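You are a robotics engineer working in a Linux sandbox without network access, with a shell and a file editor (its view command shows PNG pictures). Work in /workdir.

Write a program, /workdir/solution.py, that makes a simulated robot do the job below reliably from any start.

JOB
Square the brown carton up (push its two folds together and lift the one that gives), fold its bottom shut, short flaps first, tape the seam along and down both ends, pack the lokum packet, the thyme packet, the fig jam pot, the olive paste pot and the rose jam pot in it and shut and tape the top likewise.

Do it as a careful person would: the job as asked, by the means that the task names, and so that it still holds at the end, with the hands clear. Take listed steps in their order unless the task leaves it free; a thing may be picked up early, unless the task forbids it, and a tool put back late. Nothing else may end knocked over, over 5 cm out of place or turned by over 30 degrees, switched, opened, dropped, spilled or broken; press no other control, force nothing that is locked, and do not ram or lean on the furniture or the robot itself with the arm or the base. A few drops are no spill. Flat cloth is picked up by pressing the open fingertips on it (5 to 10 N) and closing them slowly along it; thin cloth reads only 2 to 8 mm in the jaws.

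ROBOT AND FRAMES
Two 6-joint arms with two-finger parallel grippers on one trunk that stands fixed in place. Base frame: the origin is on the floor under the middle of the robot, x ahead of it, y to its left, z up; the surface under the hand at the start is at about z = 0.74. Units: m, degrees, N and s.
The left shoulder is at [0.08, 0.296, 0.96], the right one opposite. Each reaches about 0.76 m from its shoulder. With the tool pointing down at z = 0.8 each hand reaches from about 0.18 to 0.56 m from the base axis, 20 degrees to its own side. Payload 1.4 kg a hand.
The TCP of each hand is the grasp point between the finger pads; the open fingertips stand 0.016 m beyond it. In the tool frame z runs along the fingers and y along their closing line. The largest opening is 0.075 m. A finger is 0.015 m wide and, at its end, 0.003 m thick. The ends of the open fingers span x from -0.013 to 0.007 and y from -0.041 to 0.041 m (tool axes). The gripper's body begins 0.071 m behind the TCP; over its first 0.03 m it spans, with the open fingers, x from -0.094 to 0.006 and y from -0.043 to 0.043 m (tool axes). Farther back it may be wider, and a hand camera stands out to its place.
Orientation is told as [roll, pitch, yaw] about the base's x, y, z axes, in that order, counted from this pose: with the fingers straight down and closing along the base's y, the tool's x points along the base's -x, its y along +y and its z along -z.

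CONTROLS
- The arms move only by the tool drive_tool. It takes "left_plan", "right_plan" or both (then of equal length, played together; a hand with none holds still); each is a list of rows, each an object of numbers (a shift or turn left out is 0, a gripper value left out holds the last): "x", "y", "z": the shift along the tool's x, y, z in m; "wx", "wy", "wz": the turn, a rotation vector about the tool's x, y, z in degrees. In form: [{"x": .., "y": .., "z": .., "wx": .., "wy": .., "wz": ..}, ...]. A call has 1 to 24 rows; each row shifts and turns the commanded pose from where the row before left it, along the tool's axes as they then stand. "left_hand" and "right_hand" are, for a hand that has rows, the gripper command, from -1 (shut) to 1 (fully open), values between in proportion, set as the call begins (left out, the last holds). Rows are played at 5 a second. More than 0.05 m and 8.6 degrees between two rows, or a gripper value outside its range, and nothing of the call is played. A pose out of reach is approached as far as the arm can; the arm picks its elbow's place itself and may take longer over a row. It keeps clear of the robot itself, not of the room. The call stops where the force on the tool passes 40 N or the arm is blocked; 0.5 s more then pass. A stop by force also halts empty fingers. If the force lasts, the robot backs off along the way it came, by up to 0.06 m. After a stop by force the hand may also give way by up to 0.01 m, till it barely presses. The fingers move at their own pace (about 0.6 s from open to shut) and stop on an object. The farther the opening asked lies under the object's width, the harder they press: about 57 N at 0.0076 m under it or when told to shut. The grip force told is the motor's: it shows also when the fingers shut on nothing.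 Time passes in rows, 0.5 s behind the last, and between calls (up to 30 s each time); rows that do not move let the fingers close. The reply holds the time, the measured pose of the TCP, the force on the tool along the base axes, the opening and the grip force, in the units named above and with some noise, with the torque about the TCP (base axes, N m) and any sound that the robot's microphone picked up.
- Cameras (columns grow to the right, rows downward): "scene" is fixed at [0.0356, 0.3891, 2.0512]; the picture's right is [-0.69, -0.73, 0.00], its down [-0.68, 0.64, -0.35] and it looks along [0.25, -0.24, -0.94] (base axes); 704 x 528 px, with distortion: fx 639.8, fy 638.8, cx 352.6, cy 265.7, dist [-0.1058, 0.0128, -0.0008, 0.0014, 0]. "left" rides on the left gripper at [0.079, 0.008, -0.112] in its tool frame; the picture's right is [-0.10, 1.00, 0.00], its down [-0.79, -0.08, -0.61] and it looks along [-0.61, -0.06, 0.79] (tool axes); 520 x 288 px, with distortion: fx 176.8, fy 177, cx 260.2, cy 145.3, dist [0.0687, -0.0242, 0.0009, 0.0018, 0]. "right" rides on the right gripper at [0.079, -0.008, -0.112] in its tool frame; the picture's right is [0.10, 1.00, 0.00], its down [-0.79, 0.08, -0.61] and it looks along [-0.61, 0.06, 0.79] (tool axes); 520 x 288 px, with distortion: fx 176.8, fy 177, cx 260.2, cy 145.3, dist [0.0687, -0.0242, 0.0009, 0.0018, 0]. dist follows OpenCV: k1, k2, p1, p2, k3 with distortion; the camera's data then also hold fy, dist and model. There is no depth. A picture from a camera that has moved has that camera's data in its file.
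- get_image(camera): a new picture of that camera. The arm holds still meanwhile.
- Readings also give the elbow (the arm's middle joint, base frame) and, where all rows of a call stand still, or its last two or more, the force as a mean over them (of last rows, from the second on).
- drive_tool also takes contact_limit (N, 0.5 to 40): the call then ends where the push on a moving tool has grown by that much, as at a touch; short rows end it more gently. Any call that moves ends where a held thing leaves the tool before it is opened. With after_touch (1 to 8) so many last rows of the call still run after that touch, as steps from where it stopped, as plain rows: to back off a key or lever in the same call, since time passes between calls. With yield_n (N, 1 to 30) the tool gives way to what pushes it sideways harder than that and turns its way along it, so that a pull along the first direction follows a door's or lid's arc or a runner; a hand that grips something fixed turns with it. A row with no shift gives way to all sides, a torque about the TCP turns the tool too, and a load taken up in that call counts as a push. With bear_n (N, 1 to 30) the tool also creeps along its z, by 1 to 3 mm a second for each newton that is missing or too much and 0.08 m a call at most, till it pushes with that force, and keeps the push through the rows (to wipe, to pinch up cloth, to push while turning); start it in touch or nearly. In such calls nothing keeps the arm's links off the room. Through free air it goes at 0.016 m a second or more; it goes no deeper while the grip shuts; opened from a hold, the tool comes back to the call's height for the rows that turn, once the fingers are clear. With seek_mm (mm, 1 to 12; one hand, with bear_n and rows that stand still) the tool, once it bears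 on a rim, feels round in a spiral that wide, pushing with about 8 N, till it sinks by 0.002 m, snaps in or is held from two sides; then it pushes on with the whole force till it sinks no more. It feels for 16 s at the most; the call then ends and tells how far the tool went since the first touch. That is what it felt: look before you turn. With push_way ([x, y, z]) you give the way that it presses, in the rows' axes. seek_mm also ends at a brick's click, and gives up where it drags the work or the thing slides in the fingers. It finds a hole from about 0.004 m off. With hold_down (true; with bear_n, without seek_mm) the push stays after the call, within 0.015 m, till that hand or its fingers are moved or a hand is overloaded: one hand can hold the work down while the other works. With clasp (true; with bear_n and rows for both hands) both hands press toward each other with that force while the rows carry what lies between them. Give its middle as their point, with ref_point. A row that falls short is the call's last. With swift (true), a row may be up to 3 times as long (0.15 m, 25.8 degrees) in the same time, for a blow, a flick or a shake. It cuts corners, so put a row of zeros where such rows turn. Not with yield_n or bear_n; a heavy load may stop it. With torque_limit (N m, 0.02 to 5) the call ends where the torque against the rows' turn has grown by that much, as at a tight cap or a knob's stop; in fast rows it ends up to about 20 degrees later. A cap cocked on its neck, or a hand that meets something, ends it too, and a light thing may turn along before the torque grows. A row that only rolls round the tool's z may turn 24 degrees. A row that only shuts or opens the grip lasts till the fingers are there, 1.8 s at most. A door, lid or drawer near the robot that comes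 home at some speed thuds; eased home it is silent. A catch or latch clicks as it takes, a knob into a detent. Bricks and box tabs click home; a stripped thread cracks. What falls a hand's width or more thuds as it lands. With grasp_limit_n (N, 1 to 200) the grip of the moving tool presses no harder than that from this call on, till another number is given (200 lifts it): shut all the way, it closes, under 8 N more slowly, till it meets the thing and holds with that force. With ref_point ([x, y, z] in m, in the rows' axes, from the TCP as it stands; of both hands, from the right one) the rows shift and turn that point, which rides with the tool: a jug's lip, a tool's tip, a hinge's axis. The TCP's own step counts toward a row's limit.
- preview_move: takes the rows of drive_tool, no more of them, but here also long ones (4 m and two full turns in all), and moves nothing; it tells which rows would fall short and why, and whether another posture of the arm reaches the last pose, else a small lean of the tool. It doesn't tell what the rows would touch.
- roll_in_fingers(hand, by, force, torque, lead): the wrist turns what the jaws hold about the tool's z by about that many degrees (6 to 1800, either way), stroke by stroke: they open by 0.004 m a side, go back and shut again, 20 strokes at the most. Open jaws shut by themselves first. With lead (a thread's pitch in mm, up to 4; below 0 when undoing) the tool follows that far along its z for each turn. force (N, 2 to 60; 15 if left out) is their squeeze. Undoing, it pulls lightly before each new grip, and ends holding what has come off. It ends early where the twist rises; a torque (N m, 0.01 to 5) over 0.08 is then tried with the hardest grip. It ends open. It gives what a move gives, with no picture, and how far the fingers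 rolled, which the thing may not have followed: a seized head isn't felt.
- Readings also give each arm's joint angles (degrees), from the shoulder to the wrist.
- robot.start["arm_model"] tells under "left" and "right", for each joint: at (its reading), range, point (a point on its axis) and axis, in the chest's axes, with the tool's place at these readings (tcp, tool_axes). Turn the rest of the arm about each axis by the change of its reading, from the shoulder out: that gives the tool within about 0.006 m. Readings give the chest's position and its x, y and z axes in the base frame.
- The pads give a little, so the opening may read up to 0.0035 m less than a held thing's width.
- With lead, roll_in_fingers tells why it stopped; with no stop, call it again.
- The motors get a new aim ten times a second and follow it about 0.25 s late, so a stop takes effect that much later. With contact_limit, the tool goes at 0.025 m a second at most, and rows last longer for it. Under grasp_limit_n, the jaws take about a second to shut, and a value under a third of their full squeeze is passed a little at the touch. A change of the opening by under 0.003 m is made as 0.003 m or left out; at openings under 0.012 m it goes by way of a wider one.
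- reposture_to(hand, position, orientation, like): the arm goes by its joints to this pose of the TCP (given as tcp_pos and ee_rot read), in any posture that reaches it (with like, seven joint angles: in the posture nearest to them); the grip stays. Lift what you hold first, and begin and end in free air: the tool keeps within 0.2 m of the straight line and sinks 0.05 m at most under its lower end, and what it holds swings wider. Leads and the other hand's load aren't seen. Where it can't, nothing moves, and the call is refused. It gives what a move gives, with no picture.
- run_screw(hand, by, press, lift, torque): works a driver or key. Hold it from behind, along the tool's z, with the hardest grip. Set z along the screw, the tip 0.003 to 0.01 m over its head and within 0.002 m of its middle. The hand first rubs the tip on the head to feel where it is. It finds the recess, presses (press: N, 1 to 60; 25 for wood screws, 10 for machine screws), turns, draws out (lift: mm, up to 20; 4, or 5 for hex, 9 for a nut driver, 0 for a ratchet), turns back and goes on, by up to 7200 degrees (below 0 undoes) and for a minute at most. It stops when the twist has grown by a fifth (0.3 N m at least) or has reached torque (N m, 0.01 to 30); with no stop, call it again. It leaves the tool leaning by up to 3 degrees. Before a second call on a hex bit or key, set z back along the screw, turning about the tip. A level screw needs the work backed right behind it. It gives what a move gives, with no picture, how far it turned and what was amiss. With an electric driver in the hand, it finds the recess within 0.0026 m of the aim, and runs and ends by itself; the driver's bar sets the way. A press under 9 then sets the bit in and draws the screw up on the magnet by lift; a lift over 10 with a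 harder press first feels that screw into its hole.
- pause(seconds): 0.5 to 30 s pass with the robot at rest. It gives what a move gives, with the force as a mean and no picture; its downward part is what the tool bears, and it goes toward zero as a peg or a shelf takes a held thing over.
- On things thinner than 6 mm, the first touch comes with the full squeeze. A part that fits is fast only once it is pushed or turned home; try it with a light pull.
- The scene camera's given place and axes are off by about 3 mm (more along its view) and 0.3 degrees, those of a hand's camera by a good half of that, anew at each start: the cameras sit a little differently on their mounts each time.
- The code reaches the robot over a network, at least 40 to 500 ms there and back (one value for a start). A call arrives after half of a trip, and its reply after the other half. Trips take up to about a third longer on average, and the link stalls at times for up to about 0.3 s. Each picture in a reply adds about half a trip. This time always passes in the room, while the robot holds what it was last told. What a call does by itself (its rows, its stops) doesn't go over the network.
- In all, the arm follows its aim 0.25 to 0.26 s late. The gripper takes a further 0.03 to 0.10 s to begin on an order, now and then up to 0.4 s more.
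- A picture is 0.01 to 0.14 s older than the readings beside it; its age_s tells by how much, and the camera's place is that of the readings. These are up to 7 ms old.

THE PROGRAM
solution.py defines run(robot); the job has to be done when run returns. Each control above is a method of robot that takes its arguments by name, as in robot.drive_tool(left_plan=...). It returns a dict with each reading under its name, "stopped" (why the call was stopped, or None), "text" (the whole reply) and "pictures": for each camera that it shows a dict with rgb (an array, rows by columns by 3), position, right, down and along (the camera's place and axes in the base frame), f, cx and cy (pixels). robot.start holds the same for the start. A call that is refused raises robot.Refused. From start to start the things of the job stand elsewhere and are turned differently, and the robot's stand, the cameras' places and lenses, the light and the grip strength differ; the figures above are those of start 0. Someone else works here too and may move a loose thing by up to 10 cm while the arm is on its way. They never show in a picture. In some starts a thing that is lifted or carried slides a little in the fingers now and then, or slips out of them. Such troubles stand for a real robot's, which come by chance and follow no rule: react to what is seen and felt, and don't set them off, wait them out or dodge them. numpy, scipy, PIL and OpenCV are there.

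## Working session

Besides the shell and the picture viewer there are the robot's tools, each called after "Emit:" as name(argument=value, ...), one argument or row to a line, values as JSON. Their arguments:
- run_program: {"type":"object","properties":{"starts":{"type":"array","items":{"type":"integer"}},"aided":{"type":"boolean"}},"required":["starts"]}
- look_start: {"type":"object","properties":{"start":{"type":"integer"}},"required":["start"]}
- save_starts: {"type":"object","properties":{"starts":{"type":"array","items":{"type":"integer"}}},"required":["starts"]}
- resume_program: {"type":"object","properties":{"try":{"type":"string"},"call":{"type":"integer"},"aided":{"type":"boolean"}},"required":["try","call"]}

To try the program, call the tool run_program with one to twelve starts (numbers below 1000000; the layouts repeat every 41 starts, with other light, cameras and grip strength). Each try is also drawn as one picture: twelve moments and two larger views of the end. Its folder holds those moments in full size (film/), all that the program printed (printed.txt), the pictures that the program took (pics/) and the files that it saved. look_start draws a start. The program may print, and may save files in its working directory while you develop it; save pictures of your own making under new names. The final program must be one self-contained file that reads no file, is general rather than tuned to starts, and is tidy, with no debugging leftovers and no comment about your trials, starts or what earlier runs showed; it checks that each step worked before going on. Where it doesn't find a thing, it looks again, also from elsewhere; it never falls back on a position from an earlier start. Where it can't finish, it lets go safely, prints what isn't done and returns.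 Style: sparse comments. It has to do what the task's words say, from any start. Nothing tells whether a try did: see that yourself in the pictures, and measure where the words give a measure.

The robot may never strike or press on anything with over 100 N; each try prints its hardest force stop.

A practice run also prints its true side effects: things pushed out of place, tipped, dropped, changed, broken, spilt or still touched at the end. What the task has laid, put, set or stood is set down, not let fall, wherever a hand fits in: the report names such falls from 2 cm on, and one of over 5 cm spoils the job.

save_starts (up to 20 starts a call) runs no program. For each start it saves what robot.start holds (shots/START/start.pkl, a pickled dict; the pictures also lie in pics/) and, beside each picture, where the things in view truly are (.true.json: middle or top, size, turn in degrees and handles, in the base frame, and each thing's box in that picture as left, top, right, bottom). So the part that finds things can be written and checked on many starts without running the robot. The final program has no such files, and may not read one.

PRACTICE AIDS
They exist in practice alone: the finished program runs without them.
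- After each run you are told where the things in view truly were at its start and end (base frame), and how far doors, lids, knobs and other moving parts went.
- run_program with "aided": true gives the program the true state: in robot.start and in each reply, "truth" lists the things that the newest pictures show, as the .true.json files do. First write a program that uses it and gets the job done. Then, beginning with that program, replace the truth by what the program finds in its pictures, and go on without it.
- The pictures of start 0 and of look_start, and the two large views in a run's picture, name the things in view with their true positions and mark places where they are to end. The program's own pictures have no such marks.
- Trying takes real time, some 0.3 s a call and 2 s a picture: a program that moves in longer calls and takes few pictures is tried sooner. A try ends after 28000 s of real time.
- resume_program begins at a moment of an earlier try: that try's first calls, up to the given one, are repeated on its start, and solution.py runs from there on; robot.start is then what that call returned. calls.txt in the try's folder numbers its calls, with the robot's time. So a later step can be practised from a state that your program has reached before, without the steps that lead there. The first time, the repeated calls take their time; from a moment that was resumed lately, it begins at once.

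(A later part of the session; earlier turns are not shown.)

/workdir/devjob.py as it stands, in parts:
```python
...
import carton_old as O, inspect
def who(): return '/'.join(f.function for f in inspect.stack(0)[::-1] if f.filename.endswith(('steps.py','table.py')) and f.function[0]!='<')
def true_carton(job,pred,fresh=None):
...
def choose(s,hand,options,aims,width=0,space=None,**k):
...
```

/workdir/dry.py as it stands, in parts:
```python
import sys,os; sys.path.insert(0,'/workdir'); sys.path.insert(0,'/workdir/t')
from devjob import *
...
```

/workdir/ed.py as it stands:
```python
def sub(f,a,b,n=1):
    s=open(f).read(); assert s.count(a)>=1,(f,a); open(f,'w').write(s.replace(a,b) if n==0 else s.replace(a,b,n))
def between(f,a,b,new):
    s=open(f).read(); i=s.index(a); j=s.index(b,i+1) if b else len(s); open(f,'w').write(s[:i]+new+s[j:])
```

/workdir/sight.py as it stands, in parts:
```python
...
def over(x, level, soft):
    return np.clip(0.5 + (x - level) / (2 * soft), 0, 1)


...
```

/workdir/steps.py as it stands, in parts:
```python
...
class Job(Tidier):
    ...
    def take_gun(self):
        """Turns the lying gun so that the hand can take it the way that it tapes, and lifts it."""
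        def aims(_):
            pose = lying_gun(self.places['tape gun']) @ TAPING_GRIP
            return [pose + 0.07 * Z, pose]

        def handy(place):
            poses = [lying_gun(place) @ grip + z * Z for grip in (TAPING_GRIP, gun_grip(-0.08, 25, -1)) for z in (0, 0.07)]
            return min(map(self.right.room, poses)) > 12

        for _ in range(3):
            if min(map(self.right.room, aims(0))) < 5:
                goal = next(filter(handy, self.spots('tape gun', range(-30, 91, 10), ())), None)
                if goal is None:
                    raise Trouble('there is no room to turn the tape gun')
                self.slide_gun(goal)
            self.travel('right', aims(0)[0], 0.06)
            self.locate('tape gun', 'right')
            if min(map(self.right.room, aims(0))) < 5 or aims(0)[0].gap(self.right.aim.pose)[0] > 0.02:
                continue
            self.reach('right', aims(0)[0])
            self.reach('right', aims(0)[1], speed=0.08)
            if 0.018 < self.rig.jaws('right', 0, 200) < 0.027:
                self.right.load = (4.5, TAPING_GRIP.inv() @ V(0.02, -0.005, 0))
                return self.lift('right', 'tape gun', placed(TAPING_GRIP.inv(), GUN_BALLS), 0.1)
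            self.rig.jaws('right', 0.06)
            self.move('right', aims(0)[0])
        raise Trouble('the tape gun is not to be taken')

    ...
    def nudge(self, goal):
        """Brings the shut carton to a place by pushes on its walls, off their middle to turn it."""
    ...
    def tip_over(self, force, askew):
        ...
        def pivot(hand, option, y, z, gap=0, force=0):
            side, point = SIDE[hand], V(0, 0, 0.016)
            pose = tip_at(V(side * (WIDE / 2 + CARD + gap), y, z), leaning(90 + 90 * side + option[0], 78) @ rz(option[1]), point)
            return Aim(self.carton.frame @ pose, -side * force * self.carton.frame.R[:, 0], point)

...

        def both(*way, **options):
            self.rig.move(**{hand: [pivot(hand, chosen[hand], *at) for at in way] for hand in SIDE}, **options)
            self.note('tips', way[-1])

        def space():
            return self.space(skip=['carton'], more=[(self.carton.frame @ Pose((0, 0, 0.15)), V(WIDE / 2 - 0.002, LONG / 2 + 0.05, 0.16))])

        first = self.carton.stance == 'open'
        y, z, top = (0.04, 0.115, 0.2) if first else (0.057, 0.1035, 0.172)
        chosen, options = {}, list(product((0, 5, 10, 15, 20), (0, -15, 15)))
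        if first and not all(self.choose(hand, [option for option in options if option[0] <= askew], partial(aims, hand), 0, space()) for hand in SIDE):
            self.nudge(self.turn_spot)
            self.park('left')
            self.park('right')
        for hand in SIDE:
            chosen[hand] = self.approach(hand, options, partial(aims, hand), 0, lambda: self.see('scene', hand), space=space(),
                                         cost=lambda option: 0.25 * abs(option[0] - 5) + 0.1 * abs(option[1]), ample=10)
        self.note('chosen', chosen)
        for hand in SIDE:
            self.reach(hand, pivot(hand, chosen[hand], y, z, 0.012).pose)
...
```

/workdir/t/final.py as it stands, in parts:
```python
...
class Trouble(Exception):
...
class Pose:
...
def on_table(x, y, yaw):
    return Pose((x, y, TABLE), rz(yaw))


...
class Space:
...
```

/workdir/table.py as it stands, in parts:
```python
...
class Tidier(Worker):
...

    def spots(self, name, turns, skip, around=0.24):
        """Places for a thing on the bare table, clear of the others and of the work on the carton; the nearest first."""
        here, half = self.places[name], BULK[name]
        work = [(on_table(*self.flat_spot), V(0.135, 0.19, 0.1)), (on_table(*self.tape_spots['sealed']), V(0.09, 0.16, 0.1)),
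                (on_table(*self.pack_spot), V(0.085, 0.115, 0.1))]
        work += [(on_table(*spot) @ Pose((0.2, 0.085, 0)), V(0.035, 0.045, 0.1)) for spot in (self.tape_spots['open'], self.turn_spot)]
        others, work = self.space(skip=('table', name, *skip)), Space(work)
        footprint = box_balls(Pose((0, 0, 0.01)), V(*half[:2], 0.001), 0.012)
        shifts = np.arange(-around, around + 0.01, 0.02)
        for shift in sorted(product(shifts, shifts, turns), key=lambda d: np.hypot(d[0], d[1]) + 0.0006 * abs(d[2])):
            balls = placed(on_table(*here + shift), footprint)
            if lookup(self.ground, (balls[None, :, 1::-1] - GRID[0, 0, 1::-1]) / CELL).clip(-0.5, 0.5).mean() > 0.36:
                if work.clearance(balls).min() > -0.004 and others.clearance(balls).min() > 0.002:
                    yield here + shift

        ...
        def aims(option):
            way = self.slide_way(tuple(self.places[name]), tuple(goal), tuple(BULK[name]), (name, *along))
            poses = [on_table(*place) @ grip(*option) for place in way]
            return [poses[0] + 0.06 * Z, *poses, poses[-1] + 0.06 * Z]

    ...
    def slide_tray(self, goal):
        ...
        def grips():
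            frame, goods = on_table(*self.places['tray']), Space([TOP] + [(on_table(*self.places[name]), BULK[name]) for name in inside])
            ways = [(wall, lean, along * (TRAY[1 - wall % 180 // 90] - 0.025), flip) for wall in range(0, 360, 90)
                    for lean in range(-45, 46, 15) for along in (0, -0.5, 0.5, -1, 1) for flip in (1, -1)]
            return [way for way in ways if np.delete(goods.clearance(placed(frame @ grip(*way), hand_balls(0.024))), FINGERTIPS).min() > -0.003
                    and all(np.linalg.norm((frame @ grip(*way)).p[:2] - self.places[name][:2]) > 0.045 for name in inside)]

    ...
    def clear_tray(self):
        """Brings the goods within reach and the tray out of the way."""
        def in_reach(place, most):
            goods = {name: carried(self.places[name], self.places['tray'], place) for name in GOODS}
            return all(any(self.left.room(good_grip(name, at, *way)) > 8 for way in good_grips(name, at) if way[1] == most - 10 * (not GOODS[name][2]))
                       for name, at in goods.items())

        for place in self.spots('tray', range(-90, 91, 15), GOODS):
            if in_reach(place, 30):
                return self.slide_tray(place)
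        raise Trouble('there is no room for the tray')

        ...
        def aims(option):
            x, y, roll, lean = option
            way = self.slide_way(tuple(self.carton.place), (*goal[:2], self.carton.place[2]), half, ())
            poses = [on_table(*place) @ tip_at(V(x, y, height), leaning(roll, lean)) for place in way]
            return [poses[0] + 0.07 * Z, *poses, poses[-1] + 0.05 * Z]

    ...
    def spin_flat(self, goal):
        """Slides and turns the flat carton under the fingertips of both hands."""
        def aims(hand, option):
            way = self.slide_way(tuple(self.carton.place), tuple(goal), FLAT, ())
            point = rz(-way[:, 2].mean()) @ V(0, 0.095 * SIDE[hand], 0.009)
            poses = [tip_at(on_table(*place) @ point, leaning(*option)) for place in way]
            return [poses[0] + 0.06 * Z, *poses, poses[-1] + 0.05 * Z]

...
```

```bash
cd /workdir; cat > t/e1.py <<'EOF'
import sys; sys.path.insert(0,'/workdir')
from ed import *
sub('table.py',"    def spots(self, name, turns, skip, around=0.24):","    def spots(self, name, turns, skip=(), more=()):")
sub('table.py',"""        work += [(on_table(*spot) @ Pose((0.2, 0.085, 0)), V(0.035, 0.045, 0.1)) for spot in (self.tape_spots['open'], self.turn_spot)]
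""","")
sub('table.py',"self.space(skip=('table', name, *skip)), Space(work)","self.space(skip=('table', name, *skip)), Space([*work, *more])")
sub('table.py',"np.arange(-around, around + 0.01, 0.02)","np.arange(-0.3, 0.31, 0.02)")
sub('steps.py',"range(-30, 91, 10), ()))","range(-30, 91, 10)))")
between('table.py',"        for place in self.spots('tray'","        raise Trouble('there is no room for the tray')","""        camera = [(on_table(*spot) @ Pose((0.2, 0.085, 0)), V(0.035, 0.045, 0.1)) for spot in (self.turn_spot, self.tape_spots['open'])]
        for count in (2, 1, 0):
            for place in self.spots('tray', range(-90, 91, 15), GOODS, camera[:count]):
                if in_reach(place, 30):
                    return self.slide_tray(place)
""")
sub('table.py',"Brings the goods within reach and the tray out of the way.","Brings the goods within reach and the tray out of the way, also of the left camera when the carton is turned over.")
between('steps.py',"        def aims(hand, option):\n            return [pivot","        def both(",'''        def aims(hand, option, stages=1):
            return [pivot(hand, option, *at) for y, z, top in grips[:stages] for at in ((y, z, 0.025), (y, z), (y - 0.02, top), (y - 0.02, 0.103, 0.025))]

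''')
between('steps.py',"        y, z, top = (0.04, 0.115","            self.nudge(self.turn_spot)","""        grips = [(0.04, 0.115, 0.2), (0.07, 0.1035, 0.172)] if first else [(0.057, 0.1035, 0.172)]
        (y, z, top), chosen, options = grips[0], {}, list(product((0, 5, 10, 15, 20), (0, -15, 15)))
        square = [option for option in options if option[0] <= askew]
        if first and not all(self.choose(hand, square, partial(aims, hand, stages=2), 0, space()) for hand in SIDE):
""")
EOF
python t/e1.py;  OMP_NUM_THREADS=1 python dry.py 123456789ab 074_start14 074_start0 074_start2 | grep -v TRUNK
```

```text
layout 074_start14 front 318 rear 755
   tray (538 6 88.0) (518 226 163.0)
   choose 0 [(-3, 78, 20)] [31. 57. 26. 86. 92. 10.]
  TROUBLE pack the right hand cannot get there ['pack', 'splay', 'approach']
   time 596
layout 074_start0 front 174 rear 582
   tray (426 306 68.0) (427 306 53.0)
   LEAFr tape/run_tape 1 27 [590, -248, 861] [18, -200, 224]
   time 1021
layout 074_start2 front 262 rear 679
   tray (618 162 36.0) (598 242 96.0)
   time 1026
```

```bash
cd /workdir && ls && wc -l *.py
```

```text
__pycache__
base.py
build.py
cal
carton.py
carton_old.py
core.py
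dev.py
devjob.py
dry.py
ed.py
eyes.py
fitflat.py
harness.py
job.py
kin.py
lab.py
layouts.pkl
lg.sh
lq.sh
old
pics
plan.py
pn.py
poseerr.pkl
pv.py
room.py
runs
shots
sight.py
solution.py
start0
steps.py
stub.py
t
t.py
table.py
truecam.py
v
work.py
   140 base.py
    13 build.py
    59 carton.py
    31 carton_old.py
   398 core.py
    41 dev.py
   116 devjob.py
    77 dry.py
     4 ed.py
   133 eyes.py
    63 fitflat.py
    63 harness.py
   481 job.py
    26 kin.py
   121 lab.py
    97 plan.py
    17 pn.py
    20 pv.py
   173 room.py
   283 sight.py
     3 solution.py
   657 steps.py
     3 stub.py
    27 t.py
   246 table.py
    25 truecam.py
   261 work.py
  3578 total
```

```bash
cd /workdir && cat steps.py
```

```text
from table import *

# ---------------------------------------------------------------- the job

def finger_at(point, R, width):
    """The pose that has the end of the lower finger at the point."""
    return tip_at(point, R, V(-0.001, -np.sign(R[2, 1]) * (width / 2 + 0.002), 0.016))


def flap_push(hinge, tool, angle, force=0, gap=0, radius=0.058, along=0, way=1):
    """The fingertips on a flap, to fold it in (way 1) or out (way -1). One that leans out is first pushed level."""
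    face = hinge @ Pose(ry(angle) @ V(0, 0, FLAP), ry(max(angle, 0) if way > 0 else angle))
    return Aim(tip_at(face @ V(-CARD / 2 - way * (0.0065 + gap), along, radius - FLAP), tool), way * force * face.R[:, 0])


def flap_grip(carton, along, lean, flip):
    """The tool pinching the front flap."""
    flap = carton.hinge('front') @ Pose(R=ry(carton.flaps['front'] if carton.flaps['front'] > 12 else -3))
    return flap @ tip_at(V(-CARD / 2, along, FLAP - 0.025), rx(lean) @ rz(90 * flip) @ DOWN)


def gun_at(frame, y, z, lean, tilt=0):
    """The gun with its roller over the seam, its handle leaning the way it goes."""
    R = ry(tilt) @ -np.column_stack([V(0, sind(lean), cosd(lean)), V(0, cosd(lean), -sind(lean)), X])
    return frame @ Pose(V(0, y, z) - R @ ROLLER, R)


SIDE_GRIPS = {'left': (0.05, -45, -1), 'right': (-0.05, 40, 1)}
FLAP_GRIPS = {'left': list(product((0, 0.03), range(-60, -19, 10), [-1])), 'right': list(product((-0.04, 0, 0.04), range(-40, 41, 10), (1, -1)))}
OTHER = {'left': 'right', 'right': 'left'}
SHORT = {'left': 'near', 'right': 'far'}
# Across and along the carton, and the hand's lean.
SLOTS = {'thyme packet': (0.029, 0.054, 3), 'lokum packet': (-0.029, 0.051, 3), 'fig jam pot': (0, -0.02, 15),
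         'rose jam pot': (0.03, -0.064, 30), 'olive paste pot': (-0.03, -0.064, 30)}


class Job(Tidier):
    ledge = 0.0045

    def pin(self):
        """Pins the edge of the flat carton's lower layer, which stands out a little. False if the finger missed it."""
        def at(x, z):
            point = self.carton.frame @ V(x, 0.068, z)
            slope = np.clip((point[0] - 0.188) / 0.185, 0.3, 0.53)
            return finger_at(point, self.carton.frame.R @ axes(V(slope, 0, -np.sqrt(1 - slope ** 2)), x=Y), 0.002)

        def height():
            return (self.left.pose @ finger_at(V(0, 0, 0), self.left.pose.R, 0.002).inv()).p[2] - TABLE

        self.approach('left', [0], lambda _: [at(-0.135, 0.045)], 0, self.see)
        self.reach('left', at(-0.14, 0.015))
        self.move('left', at(-0.138, 0), Aim(at(-0.138, 0), -10 * Z), speed=0.03, wait=1)
        table = height()
        z = table + 0.005
        self.move('left', Aim(at(-0.138, 0), -Z), at(-0.136, z), at(-0.123, z), speed=0.03, wait=1)
        hs = [height() - table]
        while height() < table + self.ledge and z < table + 0.016:
            z += 0.0012
            self.move('left', at(-0.122, z), wait=1)
            hs.append(height() - table)
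        self.move('left', at(-0.114, z), speed=0.03, wait=1)
        hs.append(height() - table)
        self.move('left', Aim(at(-0.114, z - 0.003), 2 * self.carton.frame.R[:, 0] - 10 * Z), speed=0.03, wait=1)
        layers = round((height() - table) / CARD)
        self.note('pin', table, *hs, height() - table)
        self.ledge -= 0.0013 * np.sign(layers - 1)
        return layers == 1

    def open_flat(self):
        """Lifts the far fold while the lower layer is pinned, and bends the walls well past square."""
        def under(y, z):
            return finger_at(frame @ V(-0.105, y, z), frame.R @ rz(np.interp(y, (-0.12, 0), (0, 15))) @ axes(Y - Z, x=-X), 0.075)

        def lift(angle, force):
            normal = V(0, sind(angle), cosd(angle))
            return Aim(under(*(V(0, -0.03, 0.0035) + 0.123 * V(0, -cosd(angle), sind(angle)) - 0.005 * normal)[1:]), force * frame.R @ normal)

        frame = self.carton.frame
        self.travel('right', under(-0.2, 0.06), 0.075)
        if pinned := self.pin():
            frame = self.carton.frame
            self.move('right', under(-0.2, 0.06), under(-0.195, 0.014), speed=0.08)
            self.move('right', Aim(under(-0.19, 0), -Z), Aim(under(-0.158, 0), frame.R[:, 1] - 0.5 * Z), speed=0.03, wait=1)
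            self.move('right', *[lift(angle, 2) for angle in (8, 17, 30)], speed=0.03)
            self.move('right', *[lift(angle, 2.5) for angle in range(45, 121, 15)], speed=0.06, wait=8)
            self.move('right', lift(100, 1), lift(80, 1), lift(60, 0), lift(40, 0), lift(40, 0).pose + frame.R @ V(-0.02, -0.05, 0.05), speed=0.07)
            self.carton = self.carton.but(angle=55, keep='front')
        pose = self.left.aim.pose
        self.move('left', pose, pose + frame.R @ V(-0.012, 0, 0.02), pose + frame.R @ V(-0.05, 0.04, 0.1), speed=0.1)
        self.see(loose=['angle'] if pinned else [])

    def stand_up(self):
        """Hooks the upper flap of the lying carton, pinches it and stands the carton up by it."""
        def at(frame, point, pitch, width=0):
            R = ry(pitch) @ axes(V(cosd(3), sind(3), 0), y=-Z)
            return frame @ tip_at(point + 0.026 * ry(pitch)[:, 0], R, V(-0.003, width / 2, 0.016))

        def hook(pitch, raised=0, width=0.05, shift=(-0.05, 0, -0.008)):
            edge = self.carton.hinge('back') @ V(-CARD / 2, 0, FLAP)
            point = tall * X + ry(raised) @ V(-tall, 0, edge[2] - TABLE)
            return at(on_table(*edge[:2], self.carton.place[2]), point + shift, pitch, width)

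        tall = WALL + 2 * FLAP
        goal = on_table(self.fold_spot[0] + 0.025, self.fold_spot[1], 0)
        pitch = self.approach('right', range(25, 44, 3), lambda pitch: [hook(pitch)], 0.05, self.see, cost=float, ample=5)
        self.reach('right', hook(pitch))
        self.move('right', hook(pitch, shift=-0.008 * Z), speed=0.06)
        self.move('right', hook(pitch, 3, 0.022, 0), hook(25, 12, 0.022, 0), speed=0.07, grip={'right': 0.022})
        self.move('right', start := hook(25, 20, 0, 0), speed=0.07, grip={'right': 0}, wait=1, grasp_limit_n=200)
        if self.right.width < 0.001:
            raise Trouble('the flap of the lying carton is not to be taken')
        end = at(goal, tall * Z, 84)
        upright = Carton('open', [*place_of(goal), self.carton.angle, 0, 0, 0, 0])
        self.or_else = [self.carton]
        self.carton = upright.but(upright.place + (goal.p + 0.018 * X - upright.hinge('back').p) * V(1, 1, 0))
        self.move('right', *[start.toward(end, t) + (0.008 + 0.03 * sind(180 * t) + 0.012 * (t < 1)) * Z for t in (0.25, 0.5, 0.75, 1)], wait=1)
        self.move('right', Aim(end, -1.0 * Z), speed=0.04, wait=1)
        self.move('right', end + 0.002 * Z, wait=1, grip={'right': 0.012})
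        self.rig.jaws('right', 0.045)
        self.move('right', end + V(-0.015, 0, 0.045), end + V(-0.04, -0.15, 0.04))
        self.see(loose=['angle'])

    def square_up(self):
        for _ in range(9):
            if self.carton.stance != 'lying':
                return
            if self.carton.angle < 40:
                self.place_flat()
                self.open_flat()
            else:
                self.park('left')
                self.stand_up()
        raise Trouble('the flat carton does not open')

    def flap_aims(self, goal, grip):
        poses = [flap_grip(self.carton.but(place), *grip) for place in (self.carton.place, self.carton.place if goal is None else goal)]
        return [back(poses[0], 0.025) + 0.03 * Z, *poses, back(poses[1], 0.025) + 0.03 * Z]

    def take_flap(self, hand, grips, goal=None):
        """Pinches the front flap, in a way that reaches the goal too."""
        aims = partial(self.flap_aims, goal)
        for _ in range(3):
            grip = self.approach(hand, grips, aims, 0.04, self.see, cost=lambda grip: 0.1 * abs(grip[1]) + 100 * abs(grip[0]))
            self.move(hand, *aims(grip)[:2], speed=0.08)
            if self.rig.jaws(hand, 0, 40) > 0.001:
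                self.move(hand, Aim(aims(grip)[1], -1.5 * Z))
                return grip
            self.leave_flap(hand)
        raise Trouble('the front flap is not to be taken')

    def leave_flap(self, hand):
        pose = self.arms[hand].aim.pose
        self.move(hand, pose)
        self.rig.jaws(hand, 0.035)
        self.move(hand, back(pose, 0.025) + 0.03 * Z, speed=0.1)

    def lead(self, hand, grip, goal):
        """Slides the carton to a place by the flap that the hand holds."""
        way = [self.carton.but(place) for place in np.linspace(self.carton.place, goal, 4)]
        self.follow(0.09, **{hand: [Aim(flap_grip(carton, *grip), -1.5 * Z) for carton in way[1:] + way[-1:]]})
        self.carton = way[-1]

    def is_at(self, place, slack=1):
        miss = place - self.carton.place
        return np.hypot(*miss[:2]) < 0.01 * slack and abs(miss[2]) < 3 * slack

    def shift(self, goal, slack=1):
        """Slides the standing carton to a place, with as many grips as that takes."""
        def handy(choice):
            hand, aims = choice[1], partial(self.flap_aims, self.carton.place + choice[0] * miss)
            return max(self.margin(hand, aims(grip), 0.04, self.space(skip=['carton'])) for grip in FLAP_GRIPS[hand])

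        for attempt in range(6):
            if self.is_at(goal, slack + 0.3 * attempt):
                return
            miss = goal - self.carton.place
            share, hand = max(product((1, 0.5, 0.25), SIDE), key=lambda choice: min(handy(choice), 10))
            stage = self.carton.place + share * miss
            self.park(OTHER[hand])
            self.lead(hand, self.take_flap(hand, FLAP_GRIPS[hand], stage), stage)
            self.leave_flap(hand)
            self.see('scene', hand)
        raise Trouble('the carton does not get to its place')

    def fold_short(self, hand):
        """Pushes a short flap in with both open fingers, which squares the walls too, and creases it."""
        def push(angle, force=0, gap=0):
            hinge = square.hinge(wall)
            lean, spin = np.interp(angle, (0, 120, 150), ((45, 34, 27), (32, 25, 24))[hand == 'right']), (3, 8)[hand == 'right']
            tool = turn(SIDE[hand] * spin * hinge.R @ ry(angle)[:, 0]) @ hinge.R @ leaning(0, lean)
            radius, along = np.interp(angle, (0, 90), (0.051, 0.058)), -SIDE[hand] * np.interp(angle, (30, 75), (0.012, 0.002))
            return flap_push(hinge, tool, angle, force, gap, radius, along)

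        wall = SHORT[hand]
        for _ in range(3):
            square, start = self.carton.but(angle=90, keep='front'), np.clip(self.carton.flaps[wall] - 15, 0, 40)
            gap = 0.025 + 0.1 * max(0, cosd(self.carton.angle) / sind(self.carton.angle)) * (hand == 'right')
            self.travel(hand, push(start, 0, gap), 0.075)
            self.move(hand, push(start, 0, gap - 0.02), push(start, 2), *[push(angle, 4.5) for angle in (15, 30, 45) if angle > start], speed=0.06)
            self.move(hand, *[push(angle, 4.5) for angle in range(60, 121, 15)], speed=0.06, grip={hand: 0.05})
            self.sweep({hand: push}, (130, 138, 144, 144), lambda _: 5, 7.5)
            self.note('crease', wall)
            self.robot.pause(seconds=15)
            self.move(hand, *map(push, (120, 100, 80)), push(50, 0, 0.02), push(50, 0, 0.02).pose + 0.03 * SIDE[hand] * square.frame.R[:, 1] + 0.04 * Z, speed=0.1)
            self.carton = square.but(**{wall: 88})
            self.see(loose=['angle', wall])
            if self.carton.flaps[wall] > 70:
                return
        raise Trouble(f'the {wall} short flap does not stay folded')

    def bend_long(self, wall, most, lean, dwell):
        """Folds a long flap by its corner, pressing down so that the carton stays, and lets the crease set."""
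        def at(angle, force=0, out=0):
            flap = self.carton.hinge(wall) @ Pose(R=ry(angle))
            return Aim(back(flap @ tip_at(V(-CARD / 2, 0.076 * side, 0.053), rx(-lean * side) @ rz(-90 * side) @ DOWN), out), -force * Z)

        side, rest = 1 if wall == 'front' else -1, 0.56 * most
        for _ in range(4):
            self.approach('left', [0], lambda _: [at(self.carton.flaps[wall], out=0.045)], 0.035, lambda: self.see('scene', 'left'))
            angle = self.carton.flaps[wall]
            self.move('left', at(angle, out=0.045), at(angle), speed=0.07, wait=1)
            if self.rig.jaws('left', 0, 200) > 0.001:
                self.move('left', at(angle, 7), *[at(step, 7) for step in range(most % 13, most + 1, 13) if step > angle], speed=0.06, spin=25)
                self.note('crease', wall)
                self.robot.pause(seconds=dwell)
                self.move('left', at((most + rest) / 2, 4), at(angle := rest))
            self.rig.jaws('left', 0.03)
            self.move('left', at(angle, out=0.05), speed=0.08)
            self.carton = self.carton.but(**{wall: 0.92 * angle})
            self.see('scene', 'left', loose=[wall])
            if self.carton.flaps[wall] > rest - 12:
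                return
        raise Trouble(f'the {wall} long flap does not bend')

    def fold_back_flap(self):
        """The right hand holds both short flaps down till the back flap lies on them."""
        def push(angle, force=0, gap=0):
            tool = self.carton.frame.R @ leaning(-145, 55) @ rz(-70)
            return flap_push(self.carton.hinge('back'), tool, angle, force, gap, np.interp(angle, (25, 88), (0.062, 0.049)), -0.005)

        def hold(up, force=0, aside=0):
            return Aim(self.carton.frame @ tip_at(V(-0.043 - 0.1 * max(up, 0), -aside, self.carton.rim + up), leaning(0, 14)), -force * Z)

        self.approach('right', [0], lambda _: [hold(0.085, aside=0.008)], 0.075, lambda: self.see('scene', 'right'))
        self.reach('right', hold(0.04, aside=0.008).pose, speed=0.08)
        self.move('right', hold(0.012, 1), hold(-0.009, 3.5), speed=0.05)
        self.carton = self.carton.but(far=96, near=96)
        if self.carton.flaps['back'] < 18:
            self.bend_long('back', 52, 63, 1)
        start = self.carton.flaps['back']
        self.approach('left', [0], lambda _: [push(start - 2, 0, 0.02)], 0, lambda: self.see('scene', 'left'))
        self.move('left', push(start - 2, 0, 0.02), push(start), speed=0.05)
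        angles = [angle for angle in (36, 50, 65, 78, 88, 88) if angle > start]
        if self.sweep({'left': push}, angles, lambda angle: np.interp(angle, (25, 55, 90), (0, 4, 6.5)), 10, {'right': hold(-0.009, 3.5)}):
            self.move('left', push(89, 10))
        self.note('crease', 'back')
        self.move('right', hold(0), hold(0.085), speed=0.1)
        self.carton = self.carton.but(back=89, far=90, near=90)
        self.park('right')
        self.robot.pause(seconds=6)
        self.move('left', push(75), push(50), push(35), push(30, 0, 0.03), speed=0.08)
        self.carton = self.carton.but(back=52)
        self.see('scene', 'left', loose=['back'])

    def fold_bottom_shorts(self):
        """One hand holds the carton by its front flap while the other folds."""
< truncated lines 267-392 >
...                self.watch(hand, points, 0.26, self.eyes.place(hand, self.arms[hand].joints).p if attempt else None, normal)
                    shares[part] = tape_share(self.views(hand), points, normal)
        self.note('tape', shares)
        return all(share is None or share > 0.8 for share in shares.values())

    def tape(self):
        spot = self.tape_spots[self.carton.stance]
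        if self.carton.flaps['front'] < 75:
            self.shift(spot, 2.3)
        elif not self.is_at(spot, 3):
            self.nudge(spot)
        self.take_gun()
        self.hold_flaps()
        if not self.is_at(spot, 4):
            raise Trouble('the carton is not in its place for taping')
        self.carton = self.carton.but(front=90, back=90)
        self.run_tape()
        self.put_down('right')
        self.see()
        if self.carton.flaps['front'] < 80 or not self.check_tape():
            raise Trouble('the tape does not lie right')

    def nudge(self, goal):
        """Brings the shut carton to a place by pushes on its walls, off their middle to turn it."""
        def contact(wall, offset):
            return rz(wall) @ V(-CARD, 0, 0) + rz(wall) @ V(-1, offset, 0) * V(WIDE, LONG, 0) / 2

        def change(wall, offset, length):
            lever = np.cross(Z, contact(wall, offset)) / 0.085
            slide = length * np.linalg.solve(np.eye(3) + np.outer(lever, lever), rz(wall)[:, 0])
            return self.carton.frame.R @ slide + np.degrees(lever @ slide / 0.085) * Z

        def aims(wall, offset, length, option):
            spot = self.carton.frame @ Pose(contact(wall, offset) + (self.carton.rim - 0.018) * Z, rz(wall))
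            return [spot @ tip_at(V(x, 0, z), tool(*option)) for x, z in ((-0.022, 0.045), (-0.022, 0), (length - 0.005, 0))]

        def tool(azimuth, lean, roll):
            return leaning(azimuth, lean) @ rz(roll)

        def hands(wall, offset, length):
            return [hand for hand in SIDE if self.choose(hand, options, partial(aims, wall, offset, length), 0, space, ample=1)]

        edge, space = Space([(Pose((0.1, 0, -0.08)), V(0.1, 0.2, 0.1))]), self.space(skip=['carton'])
        options = [option for option in product((0, -40, 40, -75, 75), (10, 25, 40), range(0, 360, 45))
                   if edge.clearance(placed(tip_at(-0.005 * X, tool(*option)), hand_balls(0))).min() > -0.008]
        pushes = list(product(range(0, 360, 90), (0, -0.4, 0.4, -0.8, 0.8), (0.008, 0.016, 0.028, 0.045)))
        for attempt in range(12):
            if self.is_at(goal, 1.1 + 0.1 * attempt):
                return
            changes = np.array([change(*push) for push in pushes])
            left = (goal - self.carton.place - changes) / V(0.01, 0.01, 2.5)
            then = np.linalg.norm(left[:, None] - changes / V(0.01, 0.01, 2.5), axis=2).min(1)
            ranked = [pushes[k] for k in np.argsort(np.minimum(np.linalg.norm(left, axis=1), then + 0.6) + 0.2 * np.linalg.norm(left, axis=1))]
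            push, hand = next(((push, hand) for push in ranked[:30] for hand in hands(*push)), (None, None))
            if push is None:
                break
            self.park(OTHER[hand])
            way = aims(*push, self.approach(hand, options, partial(aims, *push), 0, lambda: self.see('scene', hand), cost=lambda option: 0.1 * abs(option[0])))
            self.reach(hand, way[1])
            self.move(hand, Aim(way[2], 0.6 * unit(way[2].p - way[1].p)), speed=0.04, wait=1)
            self.move(hand, *[pose + way[2].p - way[1].p - 0.02 * unit(way[2].p - way[1].p) for pose in way[1::-1]], speed=0.08)
            self.carton = self.carton.but(self.carton.place + change(*push))
            self.note('nudge', hand, push, self.carton.place.round(3))
            self.see('scene', hand)
        raise Trouble('the carton does not get to its place')

    def tip_over(self, force, askew):
        """Lifts the carton between two fingertips beside its centre of weight, so that it swings a quarter turn. They grip only when nearly level."""
        def pivot(hand, option, y, z, gap=0, force=0):
            side, point = SIDE[hand], V(0, 0, 0.016)
            pose = tip_at(V(side * (WIDE / 2 + CARD + gap), y, z), leaning(90 + 90 * side + option[0], 78) @ rz(option[1]), point)
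            return Aim(self.carton.frame @ pose, -side * force * self.carton.frame.R[:, 0], point)

        def aims(hand, option, stages=1):
            return [pivot(hand, option, *at) for y, z, top in grips[:stages] for at in ((y, z, 0.025), (y, z), (y - 0.02, top), (y - 0.02, 0.103, 0.025))]

        def both(*way, **options):
            self.rig.move(**{hand: [pivot(hand, chosen[hand], *at) for at in way] for hand in SIDE}, **options)
            self.note('tips', way[-1])

        def space():
            return self.space(skip=['carton'], more=[(self.carton.frame @ Pose((0, 0, 0.15)), V(WIDE / 2 - 0.002, LONG / 2 + 0.05, 0.16))])

        first = self.carton.stance == 'open'
        grips = [(0.04, 0.115, 0.2), (0.07, 0.1035, 0.172)] if first else [(0.057, 0.1035, 0.172)]
        (y, z, top), chosen, options = grips[0], {}, list(product((0, 5, 10, 15, 20), (0, -15, 15)))
        square = [option for option in options if option[0] <= askew]
        if first and not all(self.choose(hand, square, partial(aims, hand, stages=2), 0, space()) for hand in SIDE):
            self.nudge(self.turn_spot)
            self.park('left')
            self.park('right')
        for hand in SIDE:
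            chosen[hand] = self.approach(hand, options, partial(aims, hand), 0, lambda: self.see('scene', hand), space=space(),
                                         cost=lambda option: 0.25 * abs(option[0] - 5) + 0.1 * abs(option[1]), ample=10)
        self.note('chosen', chosen)
        for hand in SIDE:
            self.reach(hand, pivot(hand, chosen[hand], y, z, 0.012).pose)
        both((y, z, 0.002), (y, z, 0, force), speed=0.04, wait=1)
        both((y - 0.01, z + 0.04, 0, force), (y - 0.02, top, 0, force), speed=0.06, wait=10)
        both((y - 0.02, top - 0.05, 0, force), (y - 0.02, 0.103, 0, force), speed=0.05)
        both((y - 0.02, 0.103), (y - 0.02, 0.106, 0.025), speed=0.05)
        ends = (('tipped', 0.013), ('open', -0.02), ('sealed', 0.06)) if first else (('sealed', 0.037), ('tipped', -0.02))
        self.carton, *self.or_else = [Carton(stance, [*place_of(self.carton.frame @ Pose(along * Y))[:2], self.carton.place[2],
                                                      *((93, 0, 0, 0, 0) if stance == 'sealed' else (87, 90, 90, 90, 90))]) for stance, along in ends]
        self.see()

    def turn_over(self):
        for attempt, force in enumerate((5, 5, 4, 6, 3.5, 5)):
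            if self.carton.stance != 'sealed':
                self.tip_over(force, 5 if attempt else 15)
        if self.carton.stance != 'sealed':
            raise Trouble('the carton does not turn over')

    def splay(self):
        """Bends the short flaps outward, to make room for the hand."""
        def push(hand, angle, force=0, gap=0):
            azimuth, leans = ((-90, (8, 0)), (-30, (12, 25)))[hand == 'right']
            tool = self.carton.frame.R @ leaning(azimuth, np.interp(-angle, (0, 70), leans))
            return flap_push(self.carton.hinge(SHORT[hand]), tool, angle, force, gap, 0.056, way=-1)

        for hand in SIDE:
            self.approach(hand, [0], lambda _: [push(hand, 0, 0, 0.012).pose + 0.04 * Z], 0, lambda: self.see('scene', hand))
        self.rig.move(**{hand: [push(hand, 0, 0, 0.012).pose + 0.04 * Z, push(hand, 0, 0, 0.012), push(hand, 0)] for hand in SIDE}, speed=0.07)
        self.sweep({hand: partial(push, hand) for hand in SIDE}, range(-10, -71, -15), lambda angle: np.interp(-angle, (0, 20, 70), (0, 3, 4)), 7)
        self.robot.pause(seconds=6)
        self.rig.move(**{hand: [push(hand, -55), push(hand, -25), push(hand, -25).pose + 0.04 * Z] for hand in SIDE}, speed=0.1)
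        self.carton = self.carton.but(near=-39, far=-39)
        self.see(loose=['near', 'far'])

    def pack_good(self, name):
        _, half, is_round = GOODS[name]
        across, along, lean = SLOTS[name]
        along -= 0.018 * (not is_round)

        def pick(option):
            pose = good_grip(name, self.places[name], *option)
            return [back(pose, 0.06), pose, pose + 0.06 * Z]

        def put(x, y, z, lean):
            return self.carton.frame @ tip_at(V(x, y, z + 2 * half[2] - 0.011), ry(-400 * x) @ leaning(-90, lean), HOLD)

        width = 2 * half[1] + 0.024
        option = self.approach('left', good_grips(name, self.places[name]), pick, width, lambda: self.locate(name, 'left'),
                               space=self.space('left', (name, 'tray')), cost=lambda option: 0.3 * abs(option[1] - lean))
        self.reach('left', pick(option)[0])
        self.move('left', pick(option)[1], speed=0.07, wait=1)
        if abs(self.rig.jaws('left', 0, 12) - 2 * half[1] + 0.001) > 0.007:
            raise Trouble(f'the {name} is not to be taken')
        self.lift('left', name, np.array([[*HOLD + 0.012 * Z, 0.035]]), 0.06)
        self.travel('left', put(0, -0.03, 0.195, 25))
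        self.see('scene', 'left')
        if not self.is_at(self.pack_spot, 3.5):
            raise Trouble('the carton is not in its place for packing')
        way = [put(0, -0.03, 0.195, 25), put(0, np.clip(along, -0.04, 0), 0.12, max(lean, 15)), put(0.8 * across, along, 0.062, lean)]
        self.move('left', *way, speed=0.08)
        self.reach('left', way[-1], 0.003)
        self.move('left', put(across, along, 0.02, lean), Aim(put(across, along, 0.013, lean), -Z), speed=0.05, wait=1)
        self.note('put', name)
        if not self.left.grips or (self.left.tip - self.left.aim.pose @ TIP)[2] > 0.016:
            raise Trouble(f'the {name} does not get to the floor of the carton')
        self.rig.jaws('left', self.left.width + 0.012)
        self.unload('left')
        self.move('left', *way[::-1], speed=0.12)
        self.note('left', name)

    def pack(self):
        self.shift(self.pack_spot)
        if max(self.carton.flaps['near'], self.carton.flaps['far']) > -22:
            self.splay()
        self.park('right')
        for name in SLOTS:
            if name in self.places:
                self.pack_good(name)

    def fold_top_shorts(self):
        def push(hand, angle, force=0, gap=0):
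            lean = np.interp(angle, (-20, 40, 100, 145), (0, 38, 38, 30))
            tool = leaning(-90, lean) if hand == 'left' else ry(-12) @ rx(lean) @ leaning(55, 0)
            return flap_push(self.carton.hinge(SHORT[hand]), self.carton.frame.R @ tool, angle if hand == 'left' else min(angle, 122), force, gap, 0.053)

        start = min(self.carton.flaps['near'], self.carton.flaps['far'])
        for hand in SIDE:
            self.approach(hand, [0], lambda _: [push(hand, start, 0, 0.018)], 0, lambda: self.see('scene', hand))
        self.rig.move(**{hand: [push(hand, start, 0, 0.018), push(hand, start)] for hand in SIDE}, speed=0.06)
        self.sweep({hand: partial(push, hand) for hand in SIDE}, [*np.arange(start + 12, 135, 18), 142, 150],
                   lambda angle: np.interp(angle - start, (0, 20, 130), (0, 3, 4.5)), 7)
        self.robot.pause(seconds=12)
        self.rig.move(**{hand: [*(push(hand, angle) for angle in (130, 110, 90)), push(hand, 60, 0, 0.01),
                                push(hand, 60, 0, 0.01).pose + 0.04 * Z + 0.02 * SIDE[hand] * self.carton.frame.R[:, 1]] for hand in SIDE}, speed=0.1)
        self.carton = self.carton.but(near=90, far=72)
        self.see(loose=['near', 'far'])
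        if min(self.carton.flaps['near'], self.carton.flaps['far']) < 55:
            raise Trouble('the short flaps do not stay folded')

    def put_back(self):
        self.slide_gun(self.homes['tape gun'])
        home = Space([(on_table(*self.homes['tray']), BULK['tray'])])
        for shift in np.arange(0, 0.3, 0.02):
            goal = self.carton.place - shift * Y
            if home.clearance(box_balls(on_table(*goal), V(WIDE / 2, LONG / 2, 0.001), 0.012)).min() > 0.015:
                break
        if shift:
            self.park('left')
            self.drag(goal, self.carton.rim + CARD, [0.025 * self.carton.frame.R[1, :2]], (WIDE / 2, LONG / 2))
        self.park('right')
        self.slide_tray(self.homes['tray'])
        self.park('left')

    def let_go(self):
        """Eases off, puts down what the hands carry and takes them clear."""
        for hand, arm in self.arms.items():
            if hand in self.taken and not arm.grips:
                self.places[self.unload(hand)] = V(*arm.tip[:2], 0)
            arm.rebase()
            self.move(hand, arm.aim.pose, wait=1)
            if hand in self.taken:
                continue
            if arm.grips:
                self.rig.jaws(hand, arm.width + 0.022)
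            self.move(hand, back(arm.aim.pose, 0.04) + 0.04 * Z, speed=0.08)
        for hand in sorted(SIDE, key=self.taken.__contains__):
            if hand in self.taken:
                self.put_down(hand)
            self.park(hand)

    def recover(self):
        self.let_go()
        if 'unknown' not in self.things:
            guesses = [self.carton, *self.or_else]
            loose = () if min(self.carton.flaps.values()) > 85 else ('angle', *WALLS)
            self.watch('left', np.array([pose.p for pose, _ in self.carton.plates()]), 0.36)
            self.carton = self.seek('carton', 'left', lambda views: find_carton(views, guesses, loose), self.carton.place)
            self.or_else = []
            self.park('left')

    def do(self, step):
        """Does a step; after a mishap it lets go, looks at how things stand and goes on from there."""
        for attempt in range(4):
            try:
                if attempt:
                    self.recover()
                return step()
            except (Trouble, self.robot.Refused) as trouble:
                self.note('trouble', trouble)
                why = trouble
        raise Trouble(why)

    def note(self, *words):
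        pass


def run(robot):
    job = Job(robot)
    steps = [(job.look_round, 'finding the things'), (job.clear_tray, 'making room'), (job.square_up, 'squaring the carton up'),
             (job.fold_bottom_shorts, 'the short bottom flaps'), (job.fold_longs, 'the long bottom flaps'), (job.tape, 'taping the bottom'),
             (job.turn_over, 'turning the carton over'), (job.pack, 'packing'), (job.fold_top_shorts, 'the short top flaps'),
             (job.fold_longs, 'the long top flaps'), (job.tape, 'taping the top'), (job.put_back, 'putting the tape gun and the tray back')]
    for done, (step, _) in enumerate(steps):
        try:
            job.do(step)
        except Trouble as trouble:
            with suppress(Trouble, robot.Refused):
                job.let_go()
            print(f'Stopped: {trouble}. Not done: ' + ', '.join(what for _, what in steps[done:]) + '.')
            return
    print('The carton is packed and taped.')
```

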